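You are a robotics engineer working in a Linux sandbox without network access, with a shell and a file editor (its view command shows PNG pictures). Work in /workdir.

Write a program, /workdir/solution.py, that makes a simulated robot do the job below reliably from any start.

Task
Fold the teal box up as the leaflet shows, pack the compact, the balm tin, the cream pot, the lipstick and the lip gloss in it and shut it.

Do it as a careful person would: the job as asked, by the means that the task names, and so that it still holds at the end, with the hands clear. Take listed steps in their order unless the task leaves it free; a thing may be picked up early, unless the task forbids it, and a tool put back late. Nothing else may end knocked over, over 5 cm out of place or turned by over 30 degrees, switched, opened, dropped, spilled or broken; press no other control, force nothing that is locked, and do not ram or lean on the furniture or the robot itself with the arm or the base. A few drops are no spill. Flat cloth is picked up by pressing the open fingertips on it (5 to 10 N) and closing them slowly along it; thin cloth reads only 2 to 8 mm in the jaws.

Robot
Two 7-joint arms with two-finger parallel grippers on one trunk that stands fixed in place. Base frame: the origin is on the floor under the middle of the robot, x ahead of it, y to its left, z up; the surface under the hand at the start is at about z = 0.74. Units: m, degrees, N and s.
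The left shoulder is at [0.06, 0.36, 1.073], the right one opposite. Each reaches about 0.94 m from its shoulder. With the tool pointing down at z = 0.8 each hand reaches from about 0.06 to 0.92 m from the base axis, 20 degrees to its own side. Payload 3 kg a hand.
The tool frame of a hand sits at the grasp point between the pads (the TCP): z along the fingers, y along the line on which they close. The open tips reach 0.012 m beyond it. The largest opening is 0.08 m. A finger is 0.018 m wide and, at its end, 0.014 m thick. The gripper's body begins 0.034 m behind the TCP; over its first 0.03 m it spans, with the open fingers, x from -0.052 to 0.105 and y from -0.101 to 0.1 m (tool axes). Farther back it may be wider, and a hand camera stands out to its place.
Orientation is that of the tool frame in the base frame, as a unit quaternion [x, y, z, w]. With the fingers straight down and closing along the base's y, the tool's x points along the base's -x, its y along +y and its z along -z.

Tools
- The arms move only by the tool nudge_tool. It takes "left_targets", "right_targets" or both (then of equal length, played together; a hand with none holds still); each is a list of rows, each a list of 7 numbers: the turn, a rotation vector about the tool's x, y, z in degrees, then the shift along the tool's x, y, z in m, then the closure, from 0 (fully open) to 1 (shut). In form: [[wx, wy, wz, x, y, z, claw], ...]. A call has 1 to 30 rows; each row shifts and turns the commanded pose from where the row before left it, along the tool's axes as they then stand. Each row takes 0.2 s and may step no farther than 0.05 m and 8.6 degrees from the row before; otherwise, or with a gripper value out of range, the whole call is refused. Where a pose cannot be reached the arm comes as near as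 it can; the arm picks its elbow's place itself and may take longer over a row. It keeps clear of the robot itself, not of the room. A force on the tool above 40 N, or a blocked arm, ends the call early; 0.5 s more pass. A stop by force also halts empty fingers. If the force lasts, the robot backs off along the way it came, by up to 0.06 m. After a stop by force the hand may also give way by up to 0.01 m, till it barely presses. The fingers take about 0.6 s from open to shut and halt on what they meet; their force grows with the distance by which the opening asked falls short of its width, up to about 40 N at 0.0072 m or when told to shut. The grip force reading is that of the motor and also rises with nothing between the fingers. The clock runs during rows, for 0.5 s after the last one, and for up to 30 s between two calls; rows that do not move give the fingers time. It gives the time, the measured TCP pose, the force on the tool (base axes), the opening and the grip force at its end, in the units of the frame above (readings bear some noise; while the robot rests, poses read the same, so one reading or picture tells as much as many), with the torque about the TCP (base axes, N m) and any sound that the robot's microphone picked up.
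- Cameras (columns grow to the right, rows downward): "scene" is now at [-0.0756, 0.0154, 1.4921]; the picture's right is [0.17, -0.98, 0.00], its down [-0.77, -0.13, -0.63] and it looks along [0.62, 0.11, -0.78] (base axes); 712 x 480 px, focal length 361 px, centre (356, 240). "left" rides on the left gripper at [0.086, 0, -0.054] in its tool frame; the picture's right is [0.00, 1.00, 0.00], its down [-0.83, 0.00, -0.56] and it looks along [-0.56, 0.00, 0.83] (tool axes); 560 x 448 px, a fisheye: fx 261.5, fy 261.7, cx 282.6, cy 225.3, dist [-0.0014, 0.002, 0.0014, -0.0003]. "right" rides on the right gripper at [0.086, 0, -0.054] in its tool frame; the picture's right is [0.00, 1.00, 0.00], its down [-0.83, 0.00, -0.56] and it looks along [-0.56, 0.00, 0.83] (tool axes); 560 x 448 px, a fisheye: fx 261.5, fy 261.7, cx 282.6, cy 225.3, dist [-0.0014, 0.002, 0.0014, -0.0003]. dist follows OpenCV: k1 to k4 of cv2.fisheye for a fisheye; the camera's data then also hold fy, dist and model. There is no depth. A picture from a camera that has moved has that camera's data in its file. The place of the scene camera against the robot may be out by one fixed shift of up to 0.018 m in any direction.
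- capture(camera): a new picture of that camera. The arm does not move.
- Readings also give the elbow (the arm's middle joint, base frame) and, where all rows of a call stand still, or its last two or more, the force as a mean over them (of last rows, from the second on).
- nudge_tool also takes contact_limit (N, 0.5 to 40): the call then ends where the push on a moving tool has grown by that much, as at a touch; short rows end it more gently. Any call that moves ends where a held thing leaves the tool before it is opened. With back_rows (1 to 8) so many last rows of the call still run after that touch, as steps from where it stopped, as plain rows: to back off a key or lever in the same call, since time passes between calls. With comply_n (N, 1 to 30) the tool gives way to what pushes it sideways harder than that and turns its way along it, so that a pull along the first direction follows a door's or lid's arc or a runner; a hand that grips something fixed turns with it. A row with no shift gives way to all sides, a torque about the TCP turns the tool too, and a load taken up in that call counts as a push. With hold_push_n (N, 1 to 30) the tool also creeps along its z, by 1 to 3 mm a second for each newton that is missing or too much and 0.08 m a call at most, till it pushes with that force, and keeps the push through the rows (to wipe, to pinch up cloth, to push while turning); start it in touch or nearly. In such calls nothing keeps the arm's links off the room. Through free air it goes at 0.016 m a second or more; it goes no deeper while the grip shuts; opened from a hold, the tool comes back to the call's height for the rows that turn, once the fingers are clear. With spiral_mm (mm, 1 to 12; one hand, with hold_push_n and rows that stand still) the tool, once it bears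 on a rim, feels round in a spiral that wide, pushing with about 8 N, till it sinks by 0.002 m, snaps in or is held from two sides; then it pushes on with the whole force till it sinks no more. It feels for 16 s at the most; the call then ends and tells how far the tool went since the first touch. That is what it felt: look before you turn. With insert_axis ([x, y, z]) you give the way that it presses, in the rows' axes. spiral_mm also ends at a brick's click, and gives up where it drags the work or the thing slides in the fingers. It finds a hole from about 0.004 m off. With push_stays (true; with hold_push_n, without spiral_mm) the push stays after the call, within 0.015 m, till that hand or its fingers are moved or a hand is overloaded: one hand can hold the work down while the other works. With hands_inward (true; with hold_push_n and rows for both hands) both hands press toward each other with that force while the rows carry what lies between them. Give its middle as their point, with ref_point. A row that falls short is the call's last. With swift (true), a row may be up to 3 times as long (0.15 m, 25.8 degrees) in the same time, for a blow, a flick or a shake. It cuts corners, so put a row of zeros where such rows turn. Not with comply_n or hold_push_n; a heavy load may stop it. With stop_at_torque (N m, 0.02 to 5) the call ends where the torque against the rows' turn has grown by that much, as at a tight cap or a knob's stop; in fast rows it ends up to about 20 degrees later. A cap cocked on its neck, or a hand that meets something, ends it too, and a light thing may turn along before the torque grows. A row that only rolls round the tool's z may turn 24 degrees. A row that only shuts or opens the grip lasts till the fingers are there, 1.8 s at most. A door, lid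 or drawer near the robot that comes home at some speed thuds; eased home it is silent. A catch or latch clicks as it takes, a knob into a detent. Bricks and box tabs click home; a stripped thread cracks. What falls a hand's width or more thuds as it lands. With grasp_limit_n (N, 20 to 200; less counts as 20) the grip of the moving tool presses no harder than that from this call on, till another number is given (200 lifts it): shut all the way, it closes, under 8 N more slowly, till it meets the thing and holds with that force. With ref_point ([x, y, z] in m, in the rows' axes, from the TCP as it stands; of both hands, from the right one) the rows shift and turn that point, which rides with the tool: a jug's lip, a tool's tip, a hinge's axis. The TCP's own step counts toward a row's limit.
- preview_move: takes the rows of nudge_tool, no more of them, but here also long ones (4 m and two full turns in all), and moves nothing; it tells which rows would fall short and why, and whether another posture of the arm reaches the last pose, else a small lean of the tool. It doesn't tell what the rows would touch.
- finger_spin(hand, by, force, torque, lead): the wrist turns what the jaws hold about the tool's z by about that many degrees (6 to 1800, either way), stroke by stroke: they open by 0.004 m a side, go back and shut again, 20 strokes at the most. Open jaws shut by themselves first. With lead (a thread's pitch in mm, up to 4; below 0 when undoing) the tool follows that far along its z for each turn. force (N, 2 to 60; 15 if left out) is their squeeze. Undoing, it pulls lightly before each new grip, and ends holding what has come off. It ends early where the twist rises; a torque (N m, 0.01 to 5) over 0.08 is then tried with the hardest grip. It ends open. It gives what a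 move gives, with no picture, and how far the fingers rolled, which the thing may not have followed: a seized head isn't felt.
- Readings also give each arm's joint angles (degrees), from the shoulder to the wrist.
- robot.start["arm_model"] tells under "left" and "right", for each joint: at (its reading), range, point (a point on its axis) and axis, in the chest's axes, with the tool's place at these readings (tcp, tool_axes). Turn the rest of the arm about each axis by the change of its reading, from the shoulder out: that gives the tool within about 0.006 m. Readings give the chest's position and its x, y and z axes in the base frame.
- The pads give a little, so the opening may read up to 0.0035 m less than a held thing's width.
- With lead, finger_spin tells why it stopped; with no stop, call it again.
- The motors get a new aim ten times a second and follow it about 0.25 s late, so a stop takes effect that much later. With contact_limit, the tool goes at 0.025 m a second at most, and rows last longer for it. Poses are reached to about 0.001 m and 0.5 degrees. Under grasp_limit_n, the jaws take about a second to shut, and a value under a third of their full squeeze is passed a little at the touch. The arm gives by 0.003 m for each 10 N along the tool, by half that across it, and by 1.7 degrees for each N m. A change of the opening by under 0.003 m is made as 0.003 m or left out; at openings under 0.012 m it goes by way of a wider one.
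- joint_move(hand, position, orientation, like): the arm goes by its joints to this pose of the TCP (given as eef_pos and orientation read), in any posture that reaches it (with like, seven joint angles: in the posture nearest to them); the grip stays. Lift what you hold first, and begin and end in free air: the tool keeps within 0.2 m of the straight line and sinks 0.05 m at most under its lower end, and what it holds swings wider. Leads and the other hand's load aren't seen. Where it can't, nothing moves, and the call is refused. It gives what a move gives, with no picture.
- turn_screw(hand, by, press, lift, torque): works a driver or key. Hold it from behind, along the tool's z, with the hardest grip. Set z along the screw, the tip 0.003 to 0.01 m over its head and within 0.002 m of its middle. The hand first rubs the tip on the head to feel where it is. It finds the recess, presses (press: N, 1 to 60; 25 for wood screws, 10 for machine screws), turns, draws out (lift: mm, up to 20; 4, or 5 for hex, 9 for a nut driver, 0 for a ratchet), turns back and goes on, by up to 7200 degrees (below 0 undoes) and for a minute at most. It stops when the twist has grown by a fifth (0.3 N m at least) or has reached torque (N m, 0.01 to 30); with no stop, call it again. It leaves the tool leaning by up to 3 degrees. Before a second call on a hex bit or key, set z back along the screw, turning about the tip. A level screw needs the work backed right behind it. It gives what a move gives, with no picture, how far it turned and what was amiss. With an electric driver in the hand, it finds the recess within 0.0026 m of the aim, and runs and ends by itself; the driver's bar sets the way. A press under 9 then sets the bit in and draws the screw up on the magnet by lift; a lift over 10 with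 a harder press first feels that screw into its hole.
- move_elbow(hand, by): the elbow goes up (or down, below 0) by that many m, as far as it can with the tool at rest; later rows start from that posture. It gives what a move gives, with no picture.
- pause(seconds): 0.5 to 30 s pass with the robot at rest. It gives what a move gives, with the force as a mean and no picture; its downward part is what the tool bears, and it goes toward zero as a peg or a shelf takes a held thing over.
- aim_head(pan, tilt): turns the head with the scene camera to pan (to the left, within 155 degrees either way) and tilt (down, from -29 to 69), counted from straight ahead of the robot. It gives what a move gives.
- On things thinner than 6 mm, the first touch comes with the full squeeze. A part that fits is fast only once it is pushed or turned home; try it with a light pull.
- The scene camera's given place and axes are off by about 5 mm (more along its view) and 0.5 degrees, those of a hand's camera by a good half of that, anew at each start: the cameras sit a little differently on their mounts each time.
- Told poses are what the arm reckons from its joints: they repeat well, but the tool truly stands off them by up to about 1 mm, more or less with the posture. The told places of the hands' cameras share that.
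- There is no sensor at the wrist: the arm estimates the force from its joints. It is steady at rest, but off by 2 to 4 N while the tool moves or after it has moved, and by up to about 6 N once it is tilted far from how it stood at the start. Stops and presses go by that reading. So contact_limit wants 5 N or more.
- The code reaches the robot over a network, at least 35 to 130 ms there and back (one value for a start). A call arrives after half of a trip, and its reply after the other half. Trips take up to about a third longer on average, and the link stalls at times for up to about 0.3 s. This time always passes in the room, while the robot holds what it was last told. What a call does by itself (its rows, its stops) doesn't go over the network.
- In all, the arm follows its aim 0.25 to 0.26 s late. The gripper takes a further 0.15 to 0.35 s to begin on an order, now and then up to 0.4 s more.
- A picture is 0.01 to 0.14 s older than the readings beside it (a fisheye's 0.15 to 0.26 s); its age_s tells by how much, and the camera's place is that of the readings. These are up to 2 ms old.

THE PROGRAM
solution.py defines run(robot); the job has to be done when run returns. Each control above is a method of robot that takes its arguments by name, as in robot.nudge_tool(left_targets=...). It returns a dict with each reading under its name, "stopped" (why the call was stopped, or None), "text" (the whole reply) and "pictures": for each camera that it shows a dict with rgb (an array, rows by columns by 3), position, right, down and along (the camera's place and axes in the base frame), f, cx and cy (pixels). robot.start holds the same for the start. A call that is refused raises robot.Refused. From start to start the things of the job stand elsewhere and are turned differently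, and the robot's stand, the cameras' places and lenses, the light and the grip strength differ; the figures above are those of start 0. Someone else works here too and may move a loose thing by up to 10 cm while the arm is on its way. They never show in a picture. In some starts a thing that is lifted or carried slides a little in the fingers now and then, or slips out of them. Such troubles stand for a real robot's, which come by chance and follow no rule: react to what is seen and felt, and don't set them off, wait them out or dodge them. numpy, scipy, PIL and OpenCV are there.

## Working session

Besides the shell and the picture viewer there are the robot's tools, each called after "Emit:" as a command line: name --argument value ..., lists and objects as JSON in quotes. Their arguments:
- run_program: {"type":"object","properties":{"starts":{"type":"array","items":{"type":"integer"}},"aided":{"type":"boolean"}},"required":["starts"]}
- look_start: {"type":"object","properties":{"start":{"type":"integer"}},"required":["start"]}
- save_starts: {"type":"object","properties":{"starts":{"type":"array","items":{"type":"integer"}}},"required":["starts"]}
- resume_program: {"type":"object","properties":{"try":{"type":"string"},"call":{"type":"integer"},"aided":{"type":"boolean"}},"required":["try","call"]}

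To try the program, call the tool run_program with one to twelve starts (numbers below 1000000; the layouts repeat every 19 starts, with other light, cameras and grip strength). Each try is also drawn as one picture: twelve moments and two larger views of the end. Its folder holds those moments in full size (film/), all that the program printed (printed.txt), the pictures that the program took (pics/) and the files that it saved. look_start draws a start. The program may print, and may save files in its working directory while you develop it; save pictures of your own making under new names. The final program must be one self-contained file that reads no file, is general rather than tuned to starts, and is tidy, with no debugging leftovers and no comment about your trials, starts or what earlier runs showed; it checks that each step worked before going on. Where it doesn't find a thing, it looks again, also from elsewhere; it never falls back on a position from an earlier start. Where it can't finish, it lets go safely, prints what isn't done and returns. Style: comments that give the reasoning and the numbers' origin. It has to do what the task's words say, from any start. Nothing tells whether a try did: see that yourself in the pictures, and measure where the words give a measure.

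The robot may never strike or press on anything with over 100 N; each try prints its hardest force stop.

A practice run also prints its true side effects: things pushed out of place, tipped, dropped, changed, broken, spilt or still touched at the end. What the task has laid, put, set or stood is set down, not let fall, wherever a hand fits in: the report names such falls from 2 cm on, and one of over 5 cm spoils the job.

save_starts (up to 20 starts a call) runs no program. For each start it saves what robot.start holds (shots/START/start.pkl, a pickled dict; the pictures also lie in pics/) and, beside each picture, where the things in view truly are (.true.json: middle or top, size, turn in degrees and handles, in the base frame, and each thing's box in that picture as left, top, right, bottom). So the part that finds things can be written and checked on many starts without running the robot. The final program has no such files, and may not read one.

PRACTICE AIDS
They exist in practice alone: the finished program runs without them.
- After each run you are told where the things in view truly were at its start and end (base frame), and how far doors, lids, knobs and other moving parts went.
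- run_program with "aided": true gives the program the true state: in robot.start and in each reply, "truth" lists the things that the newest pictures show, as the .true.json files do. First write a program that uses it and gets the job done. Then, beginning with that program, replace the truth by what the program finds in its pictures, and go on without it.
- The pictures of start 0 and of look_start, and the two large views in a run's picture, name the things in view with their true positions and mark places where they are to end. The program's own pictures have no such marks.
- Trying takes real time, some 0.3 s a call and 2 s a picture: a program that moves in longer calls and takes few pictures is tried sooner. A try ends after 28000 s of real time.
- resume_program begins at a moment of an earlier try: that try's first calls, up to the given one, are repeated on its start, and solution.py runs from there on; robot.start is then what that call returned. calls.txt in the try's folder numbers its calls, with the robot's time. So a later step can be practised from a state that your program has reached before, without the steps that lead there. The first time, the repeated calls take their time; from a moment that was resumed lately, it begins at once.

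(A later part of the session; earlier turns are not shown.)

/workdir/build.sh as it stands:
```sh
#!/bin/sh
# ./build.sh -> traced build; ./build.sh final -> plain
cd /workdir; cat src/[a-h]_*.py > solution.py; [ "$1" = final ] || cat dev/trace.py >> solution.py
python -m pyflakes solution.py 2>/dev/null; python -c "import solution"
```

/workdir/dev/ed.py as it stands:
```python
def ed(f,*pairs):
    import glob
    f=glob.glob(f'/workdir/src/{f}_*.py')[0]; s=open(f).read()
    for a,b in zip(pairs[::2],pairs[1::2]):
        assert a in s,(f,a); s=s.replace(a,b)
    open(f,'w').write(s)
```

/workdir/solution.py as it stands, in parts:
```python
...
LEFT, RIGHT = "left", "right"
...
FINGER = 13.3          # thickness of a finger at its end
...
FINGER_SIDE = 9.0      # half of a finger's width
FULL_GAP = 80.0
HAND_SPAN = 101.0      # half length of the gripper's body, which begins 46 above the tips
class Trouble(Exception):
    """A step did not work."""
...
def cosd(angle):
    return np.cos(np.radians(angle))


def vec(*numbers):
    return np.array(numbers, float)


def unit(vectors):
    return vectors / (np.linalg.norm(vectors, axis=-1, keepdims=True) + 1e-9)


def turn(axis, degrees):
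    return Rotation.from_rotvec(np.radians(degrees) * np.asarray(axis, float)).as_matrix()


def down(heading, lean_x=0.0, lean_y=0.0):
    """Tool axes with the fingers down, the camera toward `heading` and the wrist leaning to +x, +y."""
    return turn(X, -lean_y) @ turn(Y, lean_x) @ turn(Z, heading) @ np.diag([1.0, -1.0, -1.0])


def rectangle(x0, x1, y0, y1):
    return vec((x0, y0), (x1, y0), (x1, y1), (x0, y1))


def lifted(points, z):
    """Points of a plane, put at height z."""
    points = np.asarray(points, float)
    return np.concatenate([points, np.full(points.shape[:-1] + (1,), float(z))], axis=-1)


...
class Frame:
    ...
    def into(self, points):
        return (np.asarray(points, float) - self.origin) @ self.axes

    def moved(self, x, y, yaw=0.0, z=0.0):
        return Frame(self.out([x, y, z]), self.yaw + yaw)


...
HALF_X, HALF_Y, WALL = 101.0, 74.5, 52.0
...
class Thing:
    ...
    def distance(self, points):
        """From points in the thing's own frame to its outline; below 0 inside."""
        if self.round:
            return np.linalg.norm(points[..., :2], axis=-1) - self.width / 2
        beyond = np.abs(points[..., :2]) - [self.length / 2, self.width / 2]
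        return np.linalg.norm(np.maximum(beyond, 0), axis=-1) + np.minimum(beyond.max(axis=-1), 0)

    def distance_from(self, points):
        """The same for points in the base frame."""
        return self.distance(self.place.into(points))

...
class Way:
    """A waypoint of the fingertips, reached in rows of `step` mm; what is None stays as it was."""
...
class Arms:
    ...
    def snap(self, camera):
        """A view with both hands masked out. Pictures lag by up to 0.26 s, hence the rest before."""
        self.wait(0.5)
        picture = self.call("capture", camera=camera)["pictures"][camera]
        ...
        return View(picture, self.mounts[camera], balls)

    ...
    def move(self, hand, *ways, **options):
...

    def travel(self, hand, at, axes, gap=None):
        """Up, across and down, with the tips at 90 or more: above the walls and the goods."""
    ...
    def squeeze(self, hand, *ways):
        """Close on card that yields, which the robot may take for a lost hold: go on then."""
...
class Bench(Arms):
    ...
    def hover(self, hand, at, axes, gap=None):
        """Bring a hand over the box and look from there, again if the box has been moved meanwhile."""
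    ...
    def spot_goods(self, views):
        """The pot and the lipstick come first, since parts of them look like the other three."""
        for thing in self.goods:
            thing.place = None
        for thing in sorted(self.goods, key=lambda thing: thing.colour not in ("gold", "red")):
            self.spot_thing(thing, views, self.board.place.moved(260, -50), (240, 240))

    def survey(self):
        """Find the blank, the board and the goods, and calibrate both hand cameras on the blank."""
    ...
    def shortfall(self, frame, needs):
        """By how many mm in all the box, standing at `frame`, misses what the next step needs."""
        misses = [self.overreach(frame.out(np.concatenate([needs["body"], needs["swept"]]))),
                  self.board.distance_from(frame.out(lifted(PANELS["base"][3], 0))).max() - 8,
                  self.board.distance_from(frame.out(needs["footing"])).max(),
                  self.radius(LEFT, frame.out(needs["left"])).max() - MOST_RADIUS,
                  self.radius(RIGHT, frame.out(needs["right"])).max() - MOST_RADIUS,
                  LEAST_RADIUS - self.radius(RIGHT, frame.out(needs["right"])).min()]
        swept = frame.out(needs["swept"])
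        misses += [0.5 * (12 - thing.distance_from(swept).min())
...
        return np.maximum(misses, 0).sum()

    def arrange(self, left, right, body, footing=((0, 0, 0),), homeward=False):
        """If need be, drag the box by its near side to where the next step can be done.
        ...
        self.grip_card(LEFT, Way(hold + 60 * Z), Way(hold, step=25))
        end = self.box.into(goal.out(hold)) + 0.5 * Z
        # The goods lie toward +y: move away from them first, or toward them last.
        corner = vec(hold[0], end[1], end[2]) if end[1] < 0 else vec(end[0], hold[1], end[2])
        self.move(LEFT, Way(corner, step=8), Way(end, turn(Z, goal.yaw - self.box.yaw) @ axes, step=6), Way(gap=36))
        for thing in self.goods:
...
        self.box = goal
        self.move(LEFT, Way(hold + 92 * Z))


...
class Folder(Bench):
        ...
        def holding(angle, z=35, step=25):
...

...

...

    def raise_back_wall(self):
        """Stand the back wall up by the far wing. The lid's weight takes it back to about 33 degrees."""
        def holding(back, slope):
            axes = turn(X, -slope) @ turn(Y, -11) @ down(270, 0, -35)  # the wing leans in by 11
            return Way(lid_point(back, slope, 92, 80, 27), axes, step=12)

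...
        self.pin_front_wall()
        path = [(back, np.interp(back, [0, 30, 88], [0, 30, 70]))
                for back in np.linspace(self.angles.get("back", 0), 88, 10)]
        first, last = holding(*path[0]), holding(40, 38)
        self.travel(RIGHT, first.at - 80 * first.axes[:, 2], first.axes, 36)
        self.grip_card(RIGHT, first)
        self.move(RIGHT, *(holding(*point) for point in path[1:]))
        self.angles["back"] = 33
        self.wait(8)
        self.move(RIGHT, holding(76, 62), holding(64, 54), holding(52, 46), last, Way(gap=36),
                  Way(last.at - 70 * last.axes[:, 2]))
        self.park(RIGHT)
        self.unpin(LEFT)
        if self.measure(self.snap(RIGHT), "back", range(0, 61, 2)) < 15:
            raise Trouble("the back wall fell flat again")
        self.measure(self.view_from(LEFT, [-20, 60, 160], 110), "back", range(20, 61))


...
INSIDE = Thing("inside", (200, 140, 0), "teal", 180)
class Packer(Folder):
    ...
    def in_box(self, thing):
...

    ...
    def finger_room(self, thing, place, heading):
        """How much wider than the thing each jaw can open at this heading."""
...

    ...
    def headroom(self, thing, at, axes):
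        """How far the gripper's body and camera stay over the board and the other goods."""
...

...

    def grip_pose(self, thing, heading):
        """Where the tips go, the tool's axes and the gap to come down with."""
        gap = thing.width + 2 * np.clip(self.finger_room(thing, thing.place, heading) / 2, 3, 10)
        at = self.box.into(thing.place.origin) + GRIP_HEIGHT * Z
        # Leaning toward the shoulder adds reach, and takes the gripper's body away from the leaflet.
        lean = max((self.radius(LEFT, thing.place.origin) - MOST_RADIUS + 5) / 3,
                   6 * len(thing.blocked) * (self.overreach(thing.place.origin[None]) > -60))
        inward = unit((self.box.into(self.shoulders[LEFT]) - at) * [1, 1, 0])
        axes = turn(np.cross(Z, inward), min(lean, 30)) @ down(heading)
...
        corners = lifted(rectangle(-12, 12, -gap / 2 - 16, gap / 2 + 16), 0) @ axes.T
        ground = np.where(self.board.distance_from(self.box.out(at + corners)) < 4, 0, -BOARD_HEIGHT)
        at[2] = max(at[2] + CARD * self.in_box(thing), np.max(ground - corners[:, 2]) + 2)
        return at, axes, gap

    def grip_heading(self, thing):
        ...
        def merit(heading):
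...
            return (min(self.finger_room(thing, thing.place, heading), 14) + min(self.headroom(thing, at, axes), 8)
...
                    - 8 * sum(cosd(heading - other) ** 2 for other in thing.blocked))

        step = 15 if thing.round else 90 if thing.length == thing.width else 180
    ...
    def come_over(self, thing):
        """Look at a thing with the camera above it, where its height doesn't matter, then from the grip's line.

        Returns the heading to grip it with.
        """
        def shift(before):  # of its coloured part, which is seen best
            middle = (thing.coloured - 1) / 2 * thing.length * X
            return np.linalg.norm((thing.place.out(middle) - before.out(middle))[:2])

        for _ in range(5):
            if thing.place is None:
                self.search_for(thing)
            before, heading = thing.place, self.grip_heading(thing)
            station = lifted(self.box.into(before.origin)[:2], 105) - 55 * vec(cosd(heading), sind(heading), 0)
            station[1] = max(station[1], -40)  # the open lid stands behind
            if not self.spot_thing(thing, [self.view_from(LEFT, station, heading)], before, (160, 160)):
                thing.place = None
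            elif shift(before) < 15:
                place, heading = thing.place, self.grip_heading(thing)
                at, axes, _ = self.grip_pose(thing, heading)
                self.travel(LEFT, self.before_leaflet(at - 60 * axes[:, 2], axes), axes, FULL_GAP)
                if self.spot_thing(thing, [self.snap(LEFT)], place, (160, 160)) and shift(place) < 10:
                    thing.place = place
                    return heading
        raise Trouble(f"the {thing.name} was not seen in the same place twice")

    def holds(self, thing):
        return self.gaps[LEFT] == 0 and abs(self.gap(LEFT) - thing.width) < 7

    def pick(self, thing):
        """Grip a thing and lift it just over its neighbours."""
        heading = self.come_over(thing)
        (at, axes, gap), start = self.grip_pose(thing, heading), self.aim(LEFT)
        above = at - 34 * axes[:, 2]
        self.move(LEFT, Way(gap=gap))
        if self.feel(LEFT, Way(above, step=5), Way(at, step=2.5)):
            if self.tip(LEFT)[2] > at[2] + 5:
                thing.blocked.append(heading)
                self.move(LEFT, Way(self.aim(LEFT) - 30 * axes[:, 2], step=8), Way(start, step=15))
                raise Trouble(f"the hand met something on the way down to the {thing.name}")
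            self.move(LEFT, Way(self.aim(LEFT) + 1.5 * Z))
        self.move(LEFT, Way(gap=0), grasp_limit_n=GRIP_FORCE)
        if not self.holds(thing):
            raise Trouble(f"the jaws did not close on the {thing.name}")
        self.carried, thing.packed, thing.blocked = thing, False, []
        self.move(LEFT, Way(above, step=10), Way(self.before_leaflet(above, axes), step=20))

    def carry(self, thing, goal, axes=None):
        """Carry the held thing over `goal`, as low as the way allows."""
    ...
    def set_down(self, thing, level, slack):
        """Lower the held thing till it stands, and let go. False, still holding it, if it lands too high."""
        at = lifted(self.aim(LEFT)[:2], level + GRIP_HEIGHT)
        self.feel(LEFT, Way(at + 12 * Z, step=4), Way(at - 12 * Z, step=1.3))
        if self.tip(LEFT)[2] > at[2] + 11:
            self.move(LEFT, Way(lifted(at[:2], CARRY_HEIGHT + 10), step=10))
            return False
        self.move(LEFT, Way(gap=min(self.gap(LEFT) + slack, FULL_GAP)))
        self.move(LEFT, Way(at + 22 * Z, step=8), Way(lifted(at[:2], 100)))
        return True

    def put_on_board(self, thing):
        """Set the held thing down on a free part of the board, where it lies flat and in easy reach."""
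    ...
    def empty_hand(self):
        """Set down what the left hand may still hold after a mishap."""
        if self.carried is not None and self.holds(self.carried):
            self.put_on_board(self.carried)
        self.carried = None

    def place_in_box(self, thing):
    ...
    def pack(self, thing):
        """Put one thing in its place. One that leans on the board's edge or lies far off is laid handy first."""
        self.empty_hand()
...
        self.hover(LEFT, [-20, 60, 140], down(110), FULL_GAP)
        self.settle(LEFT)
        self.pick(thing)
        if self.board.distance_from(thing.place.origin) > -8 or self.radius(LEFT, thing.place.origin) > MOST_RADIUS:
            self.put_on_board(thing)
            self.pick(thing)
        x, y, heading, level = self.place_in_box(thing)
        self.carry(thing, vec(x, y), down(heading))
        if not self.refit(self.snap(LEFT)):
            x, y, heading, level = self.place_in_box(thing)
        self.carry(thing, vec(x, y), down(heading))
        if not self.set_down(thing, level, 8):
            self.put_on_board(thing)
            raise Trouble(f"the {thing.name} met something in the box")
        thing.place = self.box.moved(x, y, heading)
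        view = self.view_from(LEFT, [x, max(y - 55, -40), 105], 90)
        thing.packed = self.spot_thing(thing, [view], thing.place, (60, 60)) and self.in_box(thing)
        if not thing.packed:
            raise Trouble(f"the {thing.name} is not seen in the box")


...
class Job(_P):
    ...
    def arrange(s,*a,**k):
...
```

```bash
cd /workdir && cat > /tmp/e.py <<'EOF'
exec(open('dev/ed.py').read())
ed('a','''FINGER_SIDE = 9.0 ''','''FINGER_ROOT = 31.0     # its thickness 45 above the tip
FINGER_SIDE = 9.0 ''')
ed('f','''        misses += [0.5 * (12 - thing.distance_from(swept).min()) for thing in self.goods if thing.place is not None]
''','''        misses += [0.5 * (12 - thing.distance_from(swept).min())
                   for thing in self.goods if thing.place is not None and not thing.packed]
''','''        self.box = goal
        self.move(LEFT, Way(hold + 92 * Z))
''','''        for thing in self.goods:
            if thing.packed:
                thing.place = goal.moved(*self.box.into(thing.place.origin)[:2], thing.place.yaw - self.box.yaw)
        self.box = goal
        self.move(LEFT, Way(hold + 92 * Z))
''')
ed('g','''    def raise_back_wall(self):
''','''    def bring_home(self):
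        """Take the box back to about where the blank lay, with room for the fingers between it and the goods."""
        self.arrange(left=[(55, -38, 0)], right=[(10, -300, 0), (10, -150, 0)], body=[(92 + HAND_SPAN, -206, 55)],
                     footing=list(product(range(-90, 91, 20), (HALF_Y + 15, HALF_Y + 33), [0])), homeward=True)

    def raise_back_wall(self):
''','''        if not any(thing.packed for thing in self.goods):
            self.arrange(left=[(55, -38, 0)], right=[(10, -300, 0), (10, -150, 0)],
                         body=[(92 + HAND_SPAN, -206, 55)], homeward=True)
''','''        self.bring_home()
''','''self.snap("scene"), "back", range(0, 61, 2)) < 20''','''self.snap(RIGHT), "back", range(0, 61, 2)) < 15''')
ed('h','''    def grip_pose(self, thing, heading):
''','''    def rim_room(self, thing, at, axes, gap):
        """How far the thick roots of the fingers stay from the rim of the walls, counted up to 1."""
        half = gap / 2 + FINGER_ROOT
        distances = INSIDE.distance(at + lifted(rectangle(-FINGER_SIDE, FINGER_SIDE, -half, half), -45) @ axes.T)
        return min(-distances.max() if self.in_box(thing) else distances.min() - 6, 1)

    def grip_pose(self, thing, heading):
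''','''        corners = lifted(rectangle(-12, 12,''','''        # Beside a wall the jaws open less and, if that isn't enough, the hand tilts away from it.
        choices = [(axes, gap)] + [(axes @ turn(X, tilt), thing.width + 7) for tilt in (0, 5, -5, 10, -10, 15, -15)]
        axes, gap = max(choices, key=lambda choice: self.rim_room(thing, at, *choice))
        corners = lifted(rectangle(-12, 12,''','''            at, axes, _ = self.grip_pose(thing, heading)
            return (min(self.finger_room(thing, thing.place, heading), 14) + min(self.headroom(thing, at, axes), 8)
                    - 0.03 * abs(heading - 165) - 8 * sum(cosd(heading - other) ** 2 for other in thing.blocked))
''','''            at, axes, gap = self.grip_pose(thing, heading)
            return (min(self.finger_room(thing, thing.place, heading), 14) + min(self.headroom(thing, at, axes), 8)
                    + self.rim_room(thing, at, down(heading), gap) - 0.03 * abs(heading - 165)
                    - 8 * sum(cosd(heading - other) ** 2 for other in thing.blocked))
''','''        self.empty_hand()
        self.hover(LEFT, [-20, 60, 140]''','''        self.empty_hand()
        if thing.blocked and thing.place is not None and not self.in_box(thing):
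            self.bring_home()
        self.hover(LEFT, [-20, 60, 140]''')
EOF
python /tmp/e.py
cat > dev/inject.py <<'EOF'
_P3=Job
PLAN={'lipstick':[(-36,112,180,0),(-62,-20,90,1.7)],'lip gloss':[(20,94,180,0)]}
class Job(_P3):
    def place_in_box(s,t):
        if PLAN.get(t.name):
            x,y,h,l=PLAN[t.name].pop(0)
            x0,y0=(x,130) if not l else (-53,y)
            s.carry(t,vec(x0,y0),down(h)); s.set_down(t,l,8)
            d=unit(vec(x-x0,y-y0,0)); ax=down(h+90 if l else 90); back=t.width/2+9
            s.travel(LEFT,vec(x0,y0,6)-(back+6)*d,ax,30); s.move(LEFT,Way(vec(x,y,8)-back*d,step=3),Way(vec(x,y,100)-(back+5)*d))
            t.place=s.box.moved(x,y,h); raise Trouble('test: misplaced')
        return _P3.place_in_box(s,t)
EOF
./build.sh && cat dev/inject.py >> solution.py && python -c "import solution"; grep -E "DONE.*(tuck|pot)" runs/054_start4/log.txt | cut -c1-40
```

```text
DONE 295 600s fold_tuck fw=90 iw=89 lbe=
```

Emit:
resume_program --try "054_start4" --call 295 --aided true

```text
start 4: the program ran to its end; ended at 1122 s after 294 calls; force stops 0; side effects: sample lipstick was dropped, not set down; lipstick was let fall 8 cm into its place; picture: runs/055_start4/film.png
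truly, at the start (base frame, m): teal box middle [0.488, -0.144, 0.749], turned -180.0 degrees; compact middle [0.48, 0.206, 0.757], turned -86.0 degrees; teal box inside top [0.488, -0.145, 0.75], turned -180.0 degrees; balm tin middle [0.61, 0.222, 0.757], turned -159.0 degrees; cream pot middle [0.663, 0.127, 0.757], turned -52.0 degrees; lipstick middle [0.468, 0.119, 0.758], turned 41.0 degrees; lip gloss middle [0.333, 0.102, 0.757], turned -155.0 degrees; teal box left side middle [0.615, -0.144, 0.749], turned to 0.0 degrees (shut 90.0, open 0.0); flat box leaflet middle [0.801, -0.141, 0.873], turned -82.0 degrees; teal box left back ear middle [0.615, -0.244, 0.749], turned to 0.0 degrees (shut 90.0, open 0.0); teal box back wall middle [0.488, -0.245, 0.749], turned to -0.0 degrees (shut 90.0, open 0.0); kit board middle [0.48, -0.155, 0.744], turned -90.0 degrees; teal box left front ear middle [0.615, -0.042, 0.749], turned to -0.0 degrees (shut 90.0, open 0.0); teal t-shirt middle [0.797, 0.368, 0.784], its own corners (two of the hem, then the upper outer ends) [[0.703, 0.359, 0.744], [0.807, 0.387, 0.742], [0.716, 0.239, 0.752], [0.728, 0.427, 0.741]], the middle of its top edge [0.907, 0.335, 0.744], 12% lying open; teal box left lid wing middle [0.606, -0.345, 0.749], turned to 0.0 degrees (shut 90.0, open 0.0); teal box front wall middle [0.488, -0.043, 0.749], turned to -0.0 degrees (shut 90.0, open 0.0)
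truly, at the end (base frame, m): teal box middle [0.491, -0.153, 0.749], turned -180.0 degrees; compact middle [0.526, -0.125, 0.759], turned -175.0 degrees; teal box inside top [0.491, -0.154, 0.75], turned -180.0 degrees; balm tin middle [0.544, -0.184, 0.759], turned 165.0 degrees; cream pot middle [0.446, -0.114, 0.762], turned -145.0 degrees; lipstick middle [0.438, -0.179, 0.76], turned -99.0 degrees; lip gloss middle [0.489, -0.169, 0.759], turned 92.0 degrees; teal box wall top middle [0.49, -0.081, 0.801], turned to 92.1 degrees (shut 90.0, open 0.0); teal box front wall middle [0.49, -0.078, 0.775], turned to 89.5 degrees (shut 90.0, open 0.0); teal box inner wall middle [0.49, -0.083, 0.775], turned to 87.1 degrees (shut 90.0, open 0.0); teal box lid flap middle [0.49, -0.087, 0.778], turned to 87.2 degrees (shut 90.0, open 0.0); teal box lid middle [0.491, -0.159, 0.801], turned to 92.6 degrees (shut 90.0, open 0.0); teal box left back ear middle [0.564, -0.225, 0.775], turned to 89.5 degrees (shut 90.0, open 0.0); teal box back wall middle [0.491, -0.229, 0.775], turned to 87.7 degrees (shut 90.0, open 0.0); teal box right lid wing middle [0.397, -0.156, 0.781], turned to 102.1 degrees (shut 90.0, open 0.0); teal box right side middle [0.389, -0.154, 0.775], turned to 89.4 degrees (shut 90.0, open 0.0)
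truly, parts that move: teal box left side turns from 90 (shut) to 0 (open) degrees: 0 at the start, 0 to 148.3 on the way, 89.4 at the end; teal box left back ear turns from 90 (shut) to 0 (open) degrees: 0 at the start, -26.1 to 141.8 on the way, 89.5 at the end; teal box back wall turns from 90 (shut) to 0 (open) degrees: -0 at the start, -0.7 to 90.5 on the way, 87.7 at the end; teal box left front ear turns from 90 (shut) to 0 (open) degrees: -0 at the start, -26.1 to 142.5 on the way, 89.6 at the end; teal box left lid wing turns from 90 (shut) to 0 (open) degrees: 0 at the start, 0 to 172 on the way, 101.4 at the end; teal box front wall turns from 90 (shut) to 0 (open) degrees: -0 at the start, -0 to 90.5 on the way, 89.5 at the end; teal box lid flap turns from 90 (shut) to 0 (open) degrees: 0 at the start, 0 to 102.5 on the way, 87.2 at the end; teal box lid turns from 90 (shut) to 0 (open) degrees: 0 at the start, -14.9 to 92.6 on the way, 92.6 at the end
Mishap: stopped in row 7 (left hand): the held thing left the tool; the commanded pose is now the measured one.
Mishap: the cream pot slipped out of the fingers.
Mishap: test: misplaced.
Mishap: test: misplaced.
Mishap: test: misplaced.
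The box is folded, packed and shut.
```

```bash
cd /workdir && grep -E "angle|FAIL|DONE|drag|spot lip|!" runs/055_start4/log.txt | sed -E 's/ [a-z]+=[0-9-]+//g; s/stopped in row/row/; s/force changed by as much as was asked/touch/; s/\[\(.*//' | cut -c1-100 | head -n 60
```

```text
  drag to [487.6,-144.9] [10.0,10.0]
  320 angle back 36
  323 angle back 31
DONE 323 652s raise_back_wall
   ! 342 row 23 (left hand): touch [36.3,29.9,9.2] [49.8,-328.8,189.6]
DONE 347 690s pack compact
   ! 366 row 25 (left hand): touch [55.6,-31.1,9.0] [51.4,-330.7,189.8]
DONE 371 731s pack balm tin
   ! 387 row 16 (left hand): touch [97.1,273.7,12.4] [45.8,-330.7,189.8]
   ! 400 row 7 (left hand): the held thing left the tool [27.2,159.8,47.8] [45.8,-330.9,189.7]
FAIL 400 Halted('row 7 (left hand): the held thing left the tool; the commanded pose is now the meas
   ! 429 row 25 (left hand): touch [-42.6,36.7,9.4] [51.9,-329.8,190.0]
DONE 434 825s pack cream pot
  441 spot lipstick True 1.63 [-17.4,263.8,0.0] err[-0.6,0.2],0.0
  444 spot lipstick True 1.57 [-18.0,263.9,0.0] err[-1.2,0.2],0.0
   ! 450 row 26 (left hand): touch [-35.2,129.3,7.1] [50.3,-329.6,189.9]
FAIL 454 Trouble('test: misplaced') 
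  466 spot lipstick True 1.55 [-35.8,113.5,0.0] err[-0.7,0.7],-1.2
  469 spot lipstick True 1.53 [-36.6,113.9,0.0] err[-1.5,1.1],-0.2
   ! 475 row 13 (left hand): touch [-52.4,-20.4,27.3] [50.9,-329.8,189.9]
FAIL 478 Trouble('test: misplaced') 
  490 spot lipstick True 1.68 [-64.5,-23.7,0.0] err[-0.5,0.2],0.8
  493 spot lipstick True 1.69 [-64.8,-24.9,0.0] err[-0.8,-1.0],-0.2
   ! 502 row 23 (left hand): touch [-52.1,-27.7,10.7] [49.8,-331.4,189.7]
  507 spot lipstick True 1.73 [-53.5,-27.3,0.0] err[-0.7,0.0],-0.3
DONE 507 957s pack lipstick
  514 spot lip gloss True 1.55 [-154.1,248.6,0.0] err[-1.8,0.2],0.0
  517 spot lip gloss True 1.57 [-154.0,248.9,0.0] err[-1.7,0.4],0.0
   ! 523 row 24 (left hand): touch [20.6,130.1,7.3] [50.8,-329.9,189.6]
FAIL 527 Trouble('test: misplaced') 
  539 spot lip gloss True 1.69 [21.5,95.6,0.0] err[-1.4,0.2],-0.3
  542 spot lip gloss True 1.45 [20.9,95.8,0.0] err[-2.0,0.4],-0.3
   ! 551 row 22 (left hand): touch [-5.0,-15.6,13.2] [53.1,-324.2,189.8]
  556 spot lip gloss True 1.74 [-1.6,-16.9,0.0] err[-0.6,0.4],0.2
DONE 556 1051s pack lip gloss
  584 angle lid 94
DONE 584 1111s shut
DONE 589 1122s recover
```

```bash
cd /workdir && cat > /tmp/e.py <<'EOF'
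exec(open('dev/ed.py').read())
ed('h','''    def holds(self, thing):
        return self.gaps[LEFT] == 0 and abs(self.gap(LEFT) - thing.width) < 7
''','''    def holding(self):
        """The jaws are told to shut, and something keeps them apart."""
        return self.gaps[LEFT] == 0 and self.gap(LEFT) > 6
''','''        if not self.holds(thing):
            raise Trouble(f"the jaws did not close''','''        if abs(self.gap(LEFT) - thing.width) > 7:
            raise Trouble(f"the jaws did not close''','''        if not self.holds(thing):
            raise Trouble(f"the {thing.name} slipped''','''        if not self.holding():
            raise Trouble(f"the {thing.name} slipped''','''        if self.carried is not None and self.holds(self.carried):
            self.put_on_board(self.carried)
        self.carried = None
''','''        if self.carried is not None:
            self.squeeze(LEFT, *[Way()] * 6)  # empty jaws take about a second to shut
            if self.holding():
                self.put_on_board(self.carried)
            self.carried = None
''','''        self.move(LEFT, Way(gap=min(self.gap(LEFT) + slack, FULL_GAP)))
''','''        self.move(LEFT, Way(gap=min(self.gap(LEFT) + slack, FULL_GAP)))
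        self.carried = None
''')
EOF
python /tmp/e.py; ./build.sh final; grep -n "holds(" solution.py; awk 'length>120{print FILENAME":"FNR": "$0}' src/*.py; grep -n -i -E "trial|start [0-9]|run [0-9]|earlier|debug|truth|todo" solution.py; python -m pycodestyle --max-line-length=120 solution.py 2>&1 | head
```

```text
src/d_things.py:68:         return np.float32([rim * (slope_x ** 2 - slope_y ** 2), rim * 2 * slope_x * slope_y, face, ring, letters - face])
src/f_bench.py:152:         views = self.calibrate(LEFT, [((-30, 130, 70), 120), ((0, 30, 170), 90), ((0, 150, 150), 240), ((0, 10, 170), 180)])
src/f_bench.py:158:         self.calibrate(RIGHT, [((30, -240, 70), 270), ((0, -40, 170), 340), ((0, -220, 150), 180), ((0, -40, 170), 200)])
python3.13: No module named pycodestyle
```

```bash
cd /workdir && cat > /tmp/e.py <<'EOF'
exec(open('dev/ed.py').read())
ed('d','''        return np.float32([rim * (slope_x ** 2 - slope_y ** 2), rim * 2 * slope_x * slope_y, face, ring, letters - face])
''','''        straight, slanted = slope_x ** 2 - slope_y ** 2, 2 * slope_x * slope_y
        return np.float32([rim * straight, rim * slanted, face, ring, letters - face])
''')
ed('f','''[((-30, 130, 70), 120), ((0, 30, 170), 90), ((0, 150, 150), 240), ((0, 10, 170), 180)])''','''[((-30, 130, 70), 120), ((0, 30, 170), 90),
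                                      ((0, 150, 150), 240), ((0, 10, 170), 180)])''','''[((30, -240, 70), 270), ((0, -40, 170), 340), ((0, -220, 150), 180), ((0, -40, 170), 200)])''','''[((30, -240, 70), 270), ((0, -40, 170), 340),
                               ((0, -220, 150), 180), ((0, -40, 170), 200)])''')
EOF
python /tmp/e.py; ./build.sh final; awk 'length>120' solution.py; wc -l solution.py; tail -n 10 solution.py; cp solution.py dev/final_v1.py
```

```text
1498 solution.py


def run(robot):
    job, undone = Job(robot), []
    try:
        job.work(undone)
    finally:
        if not job.attempt(job.recover):
            undone.append("parking the hands")
        print("Not done: " + ", ".join(undone) + "." if undone else "The box is folded, packed and shut.")
```

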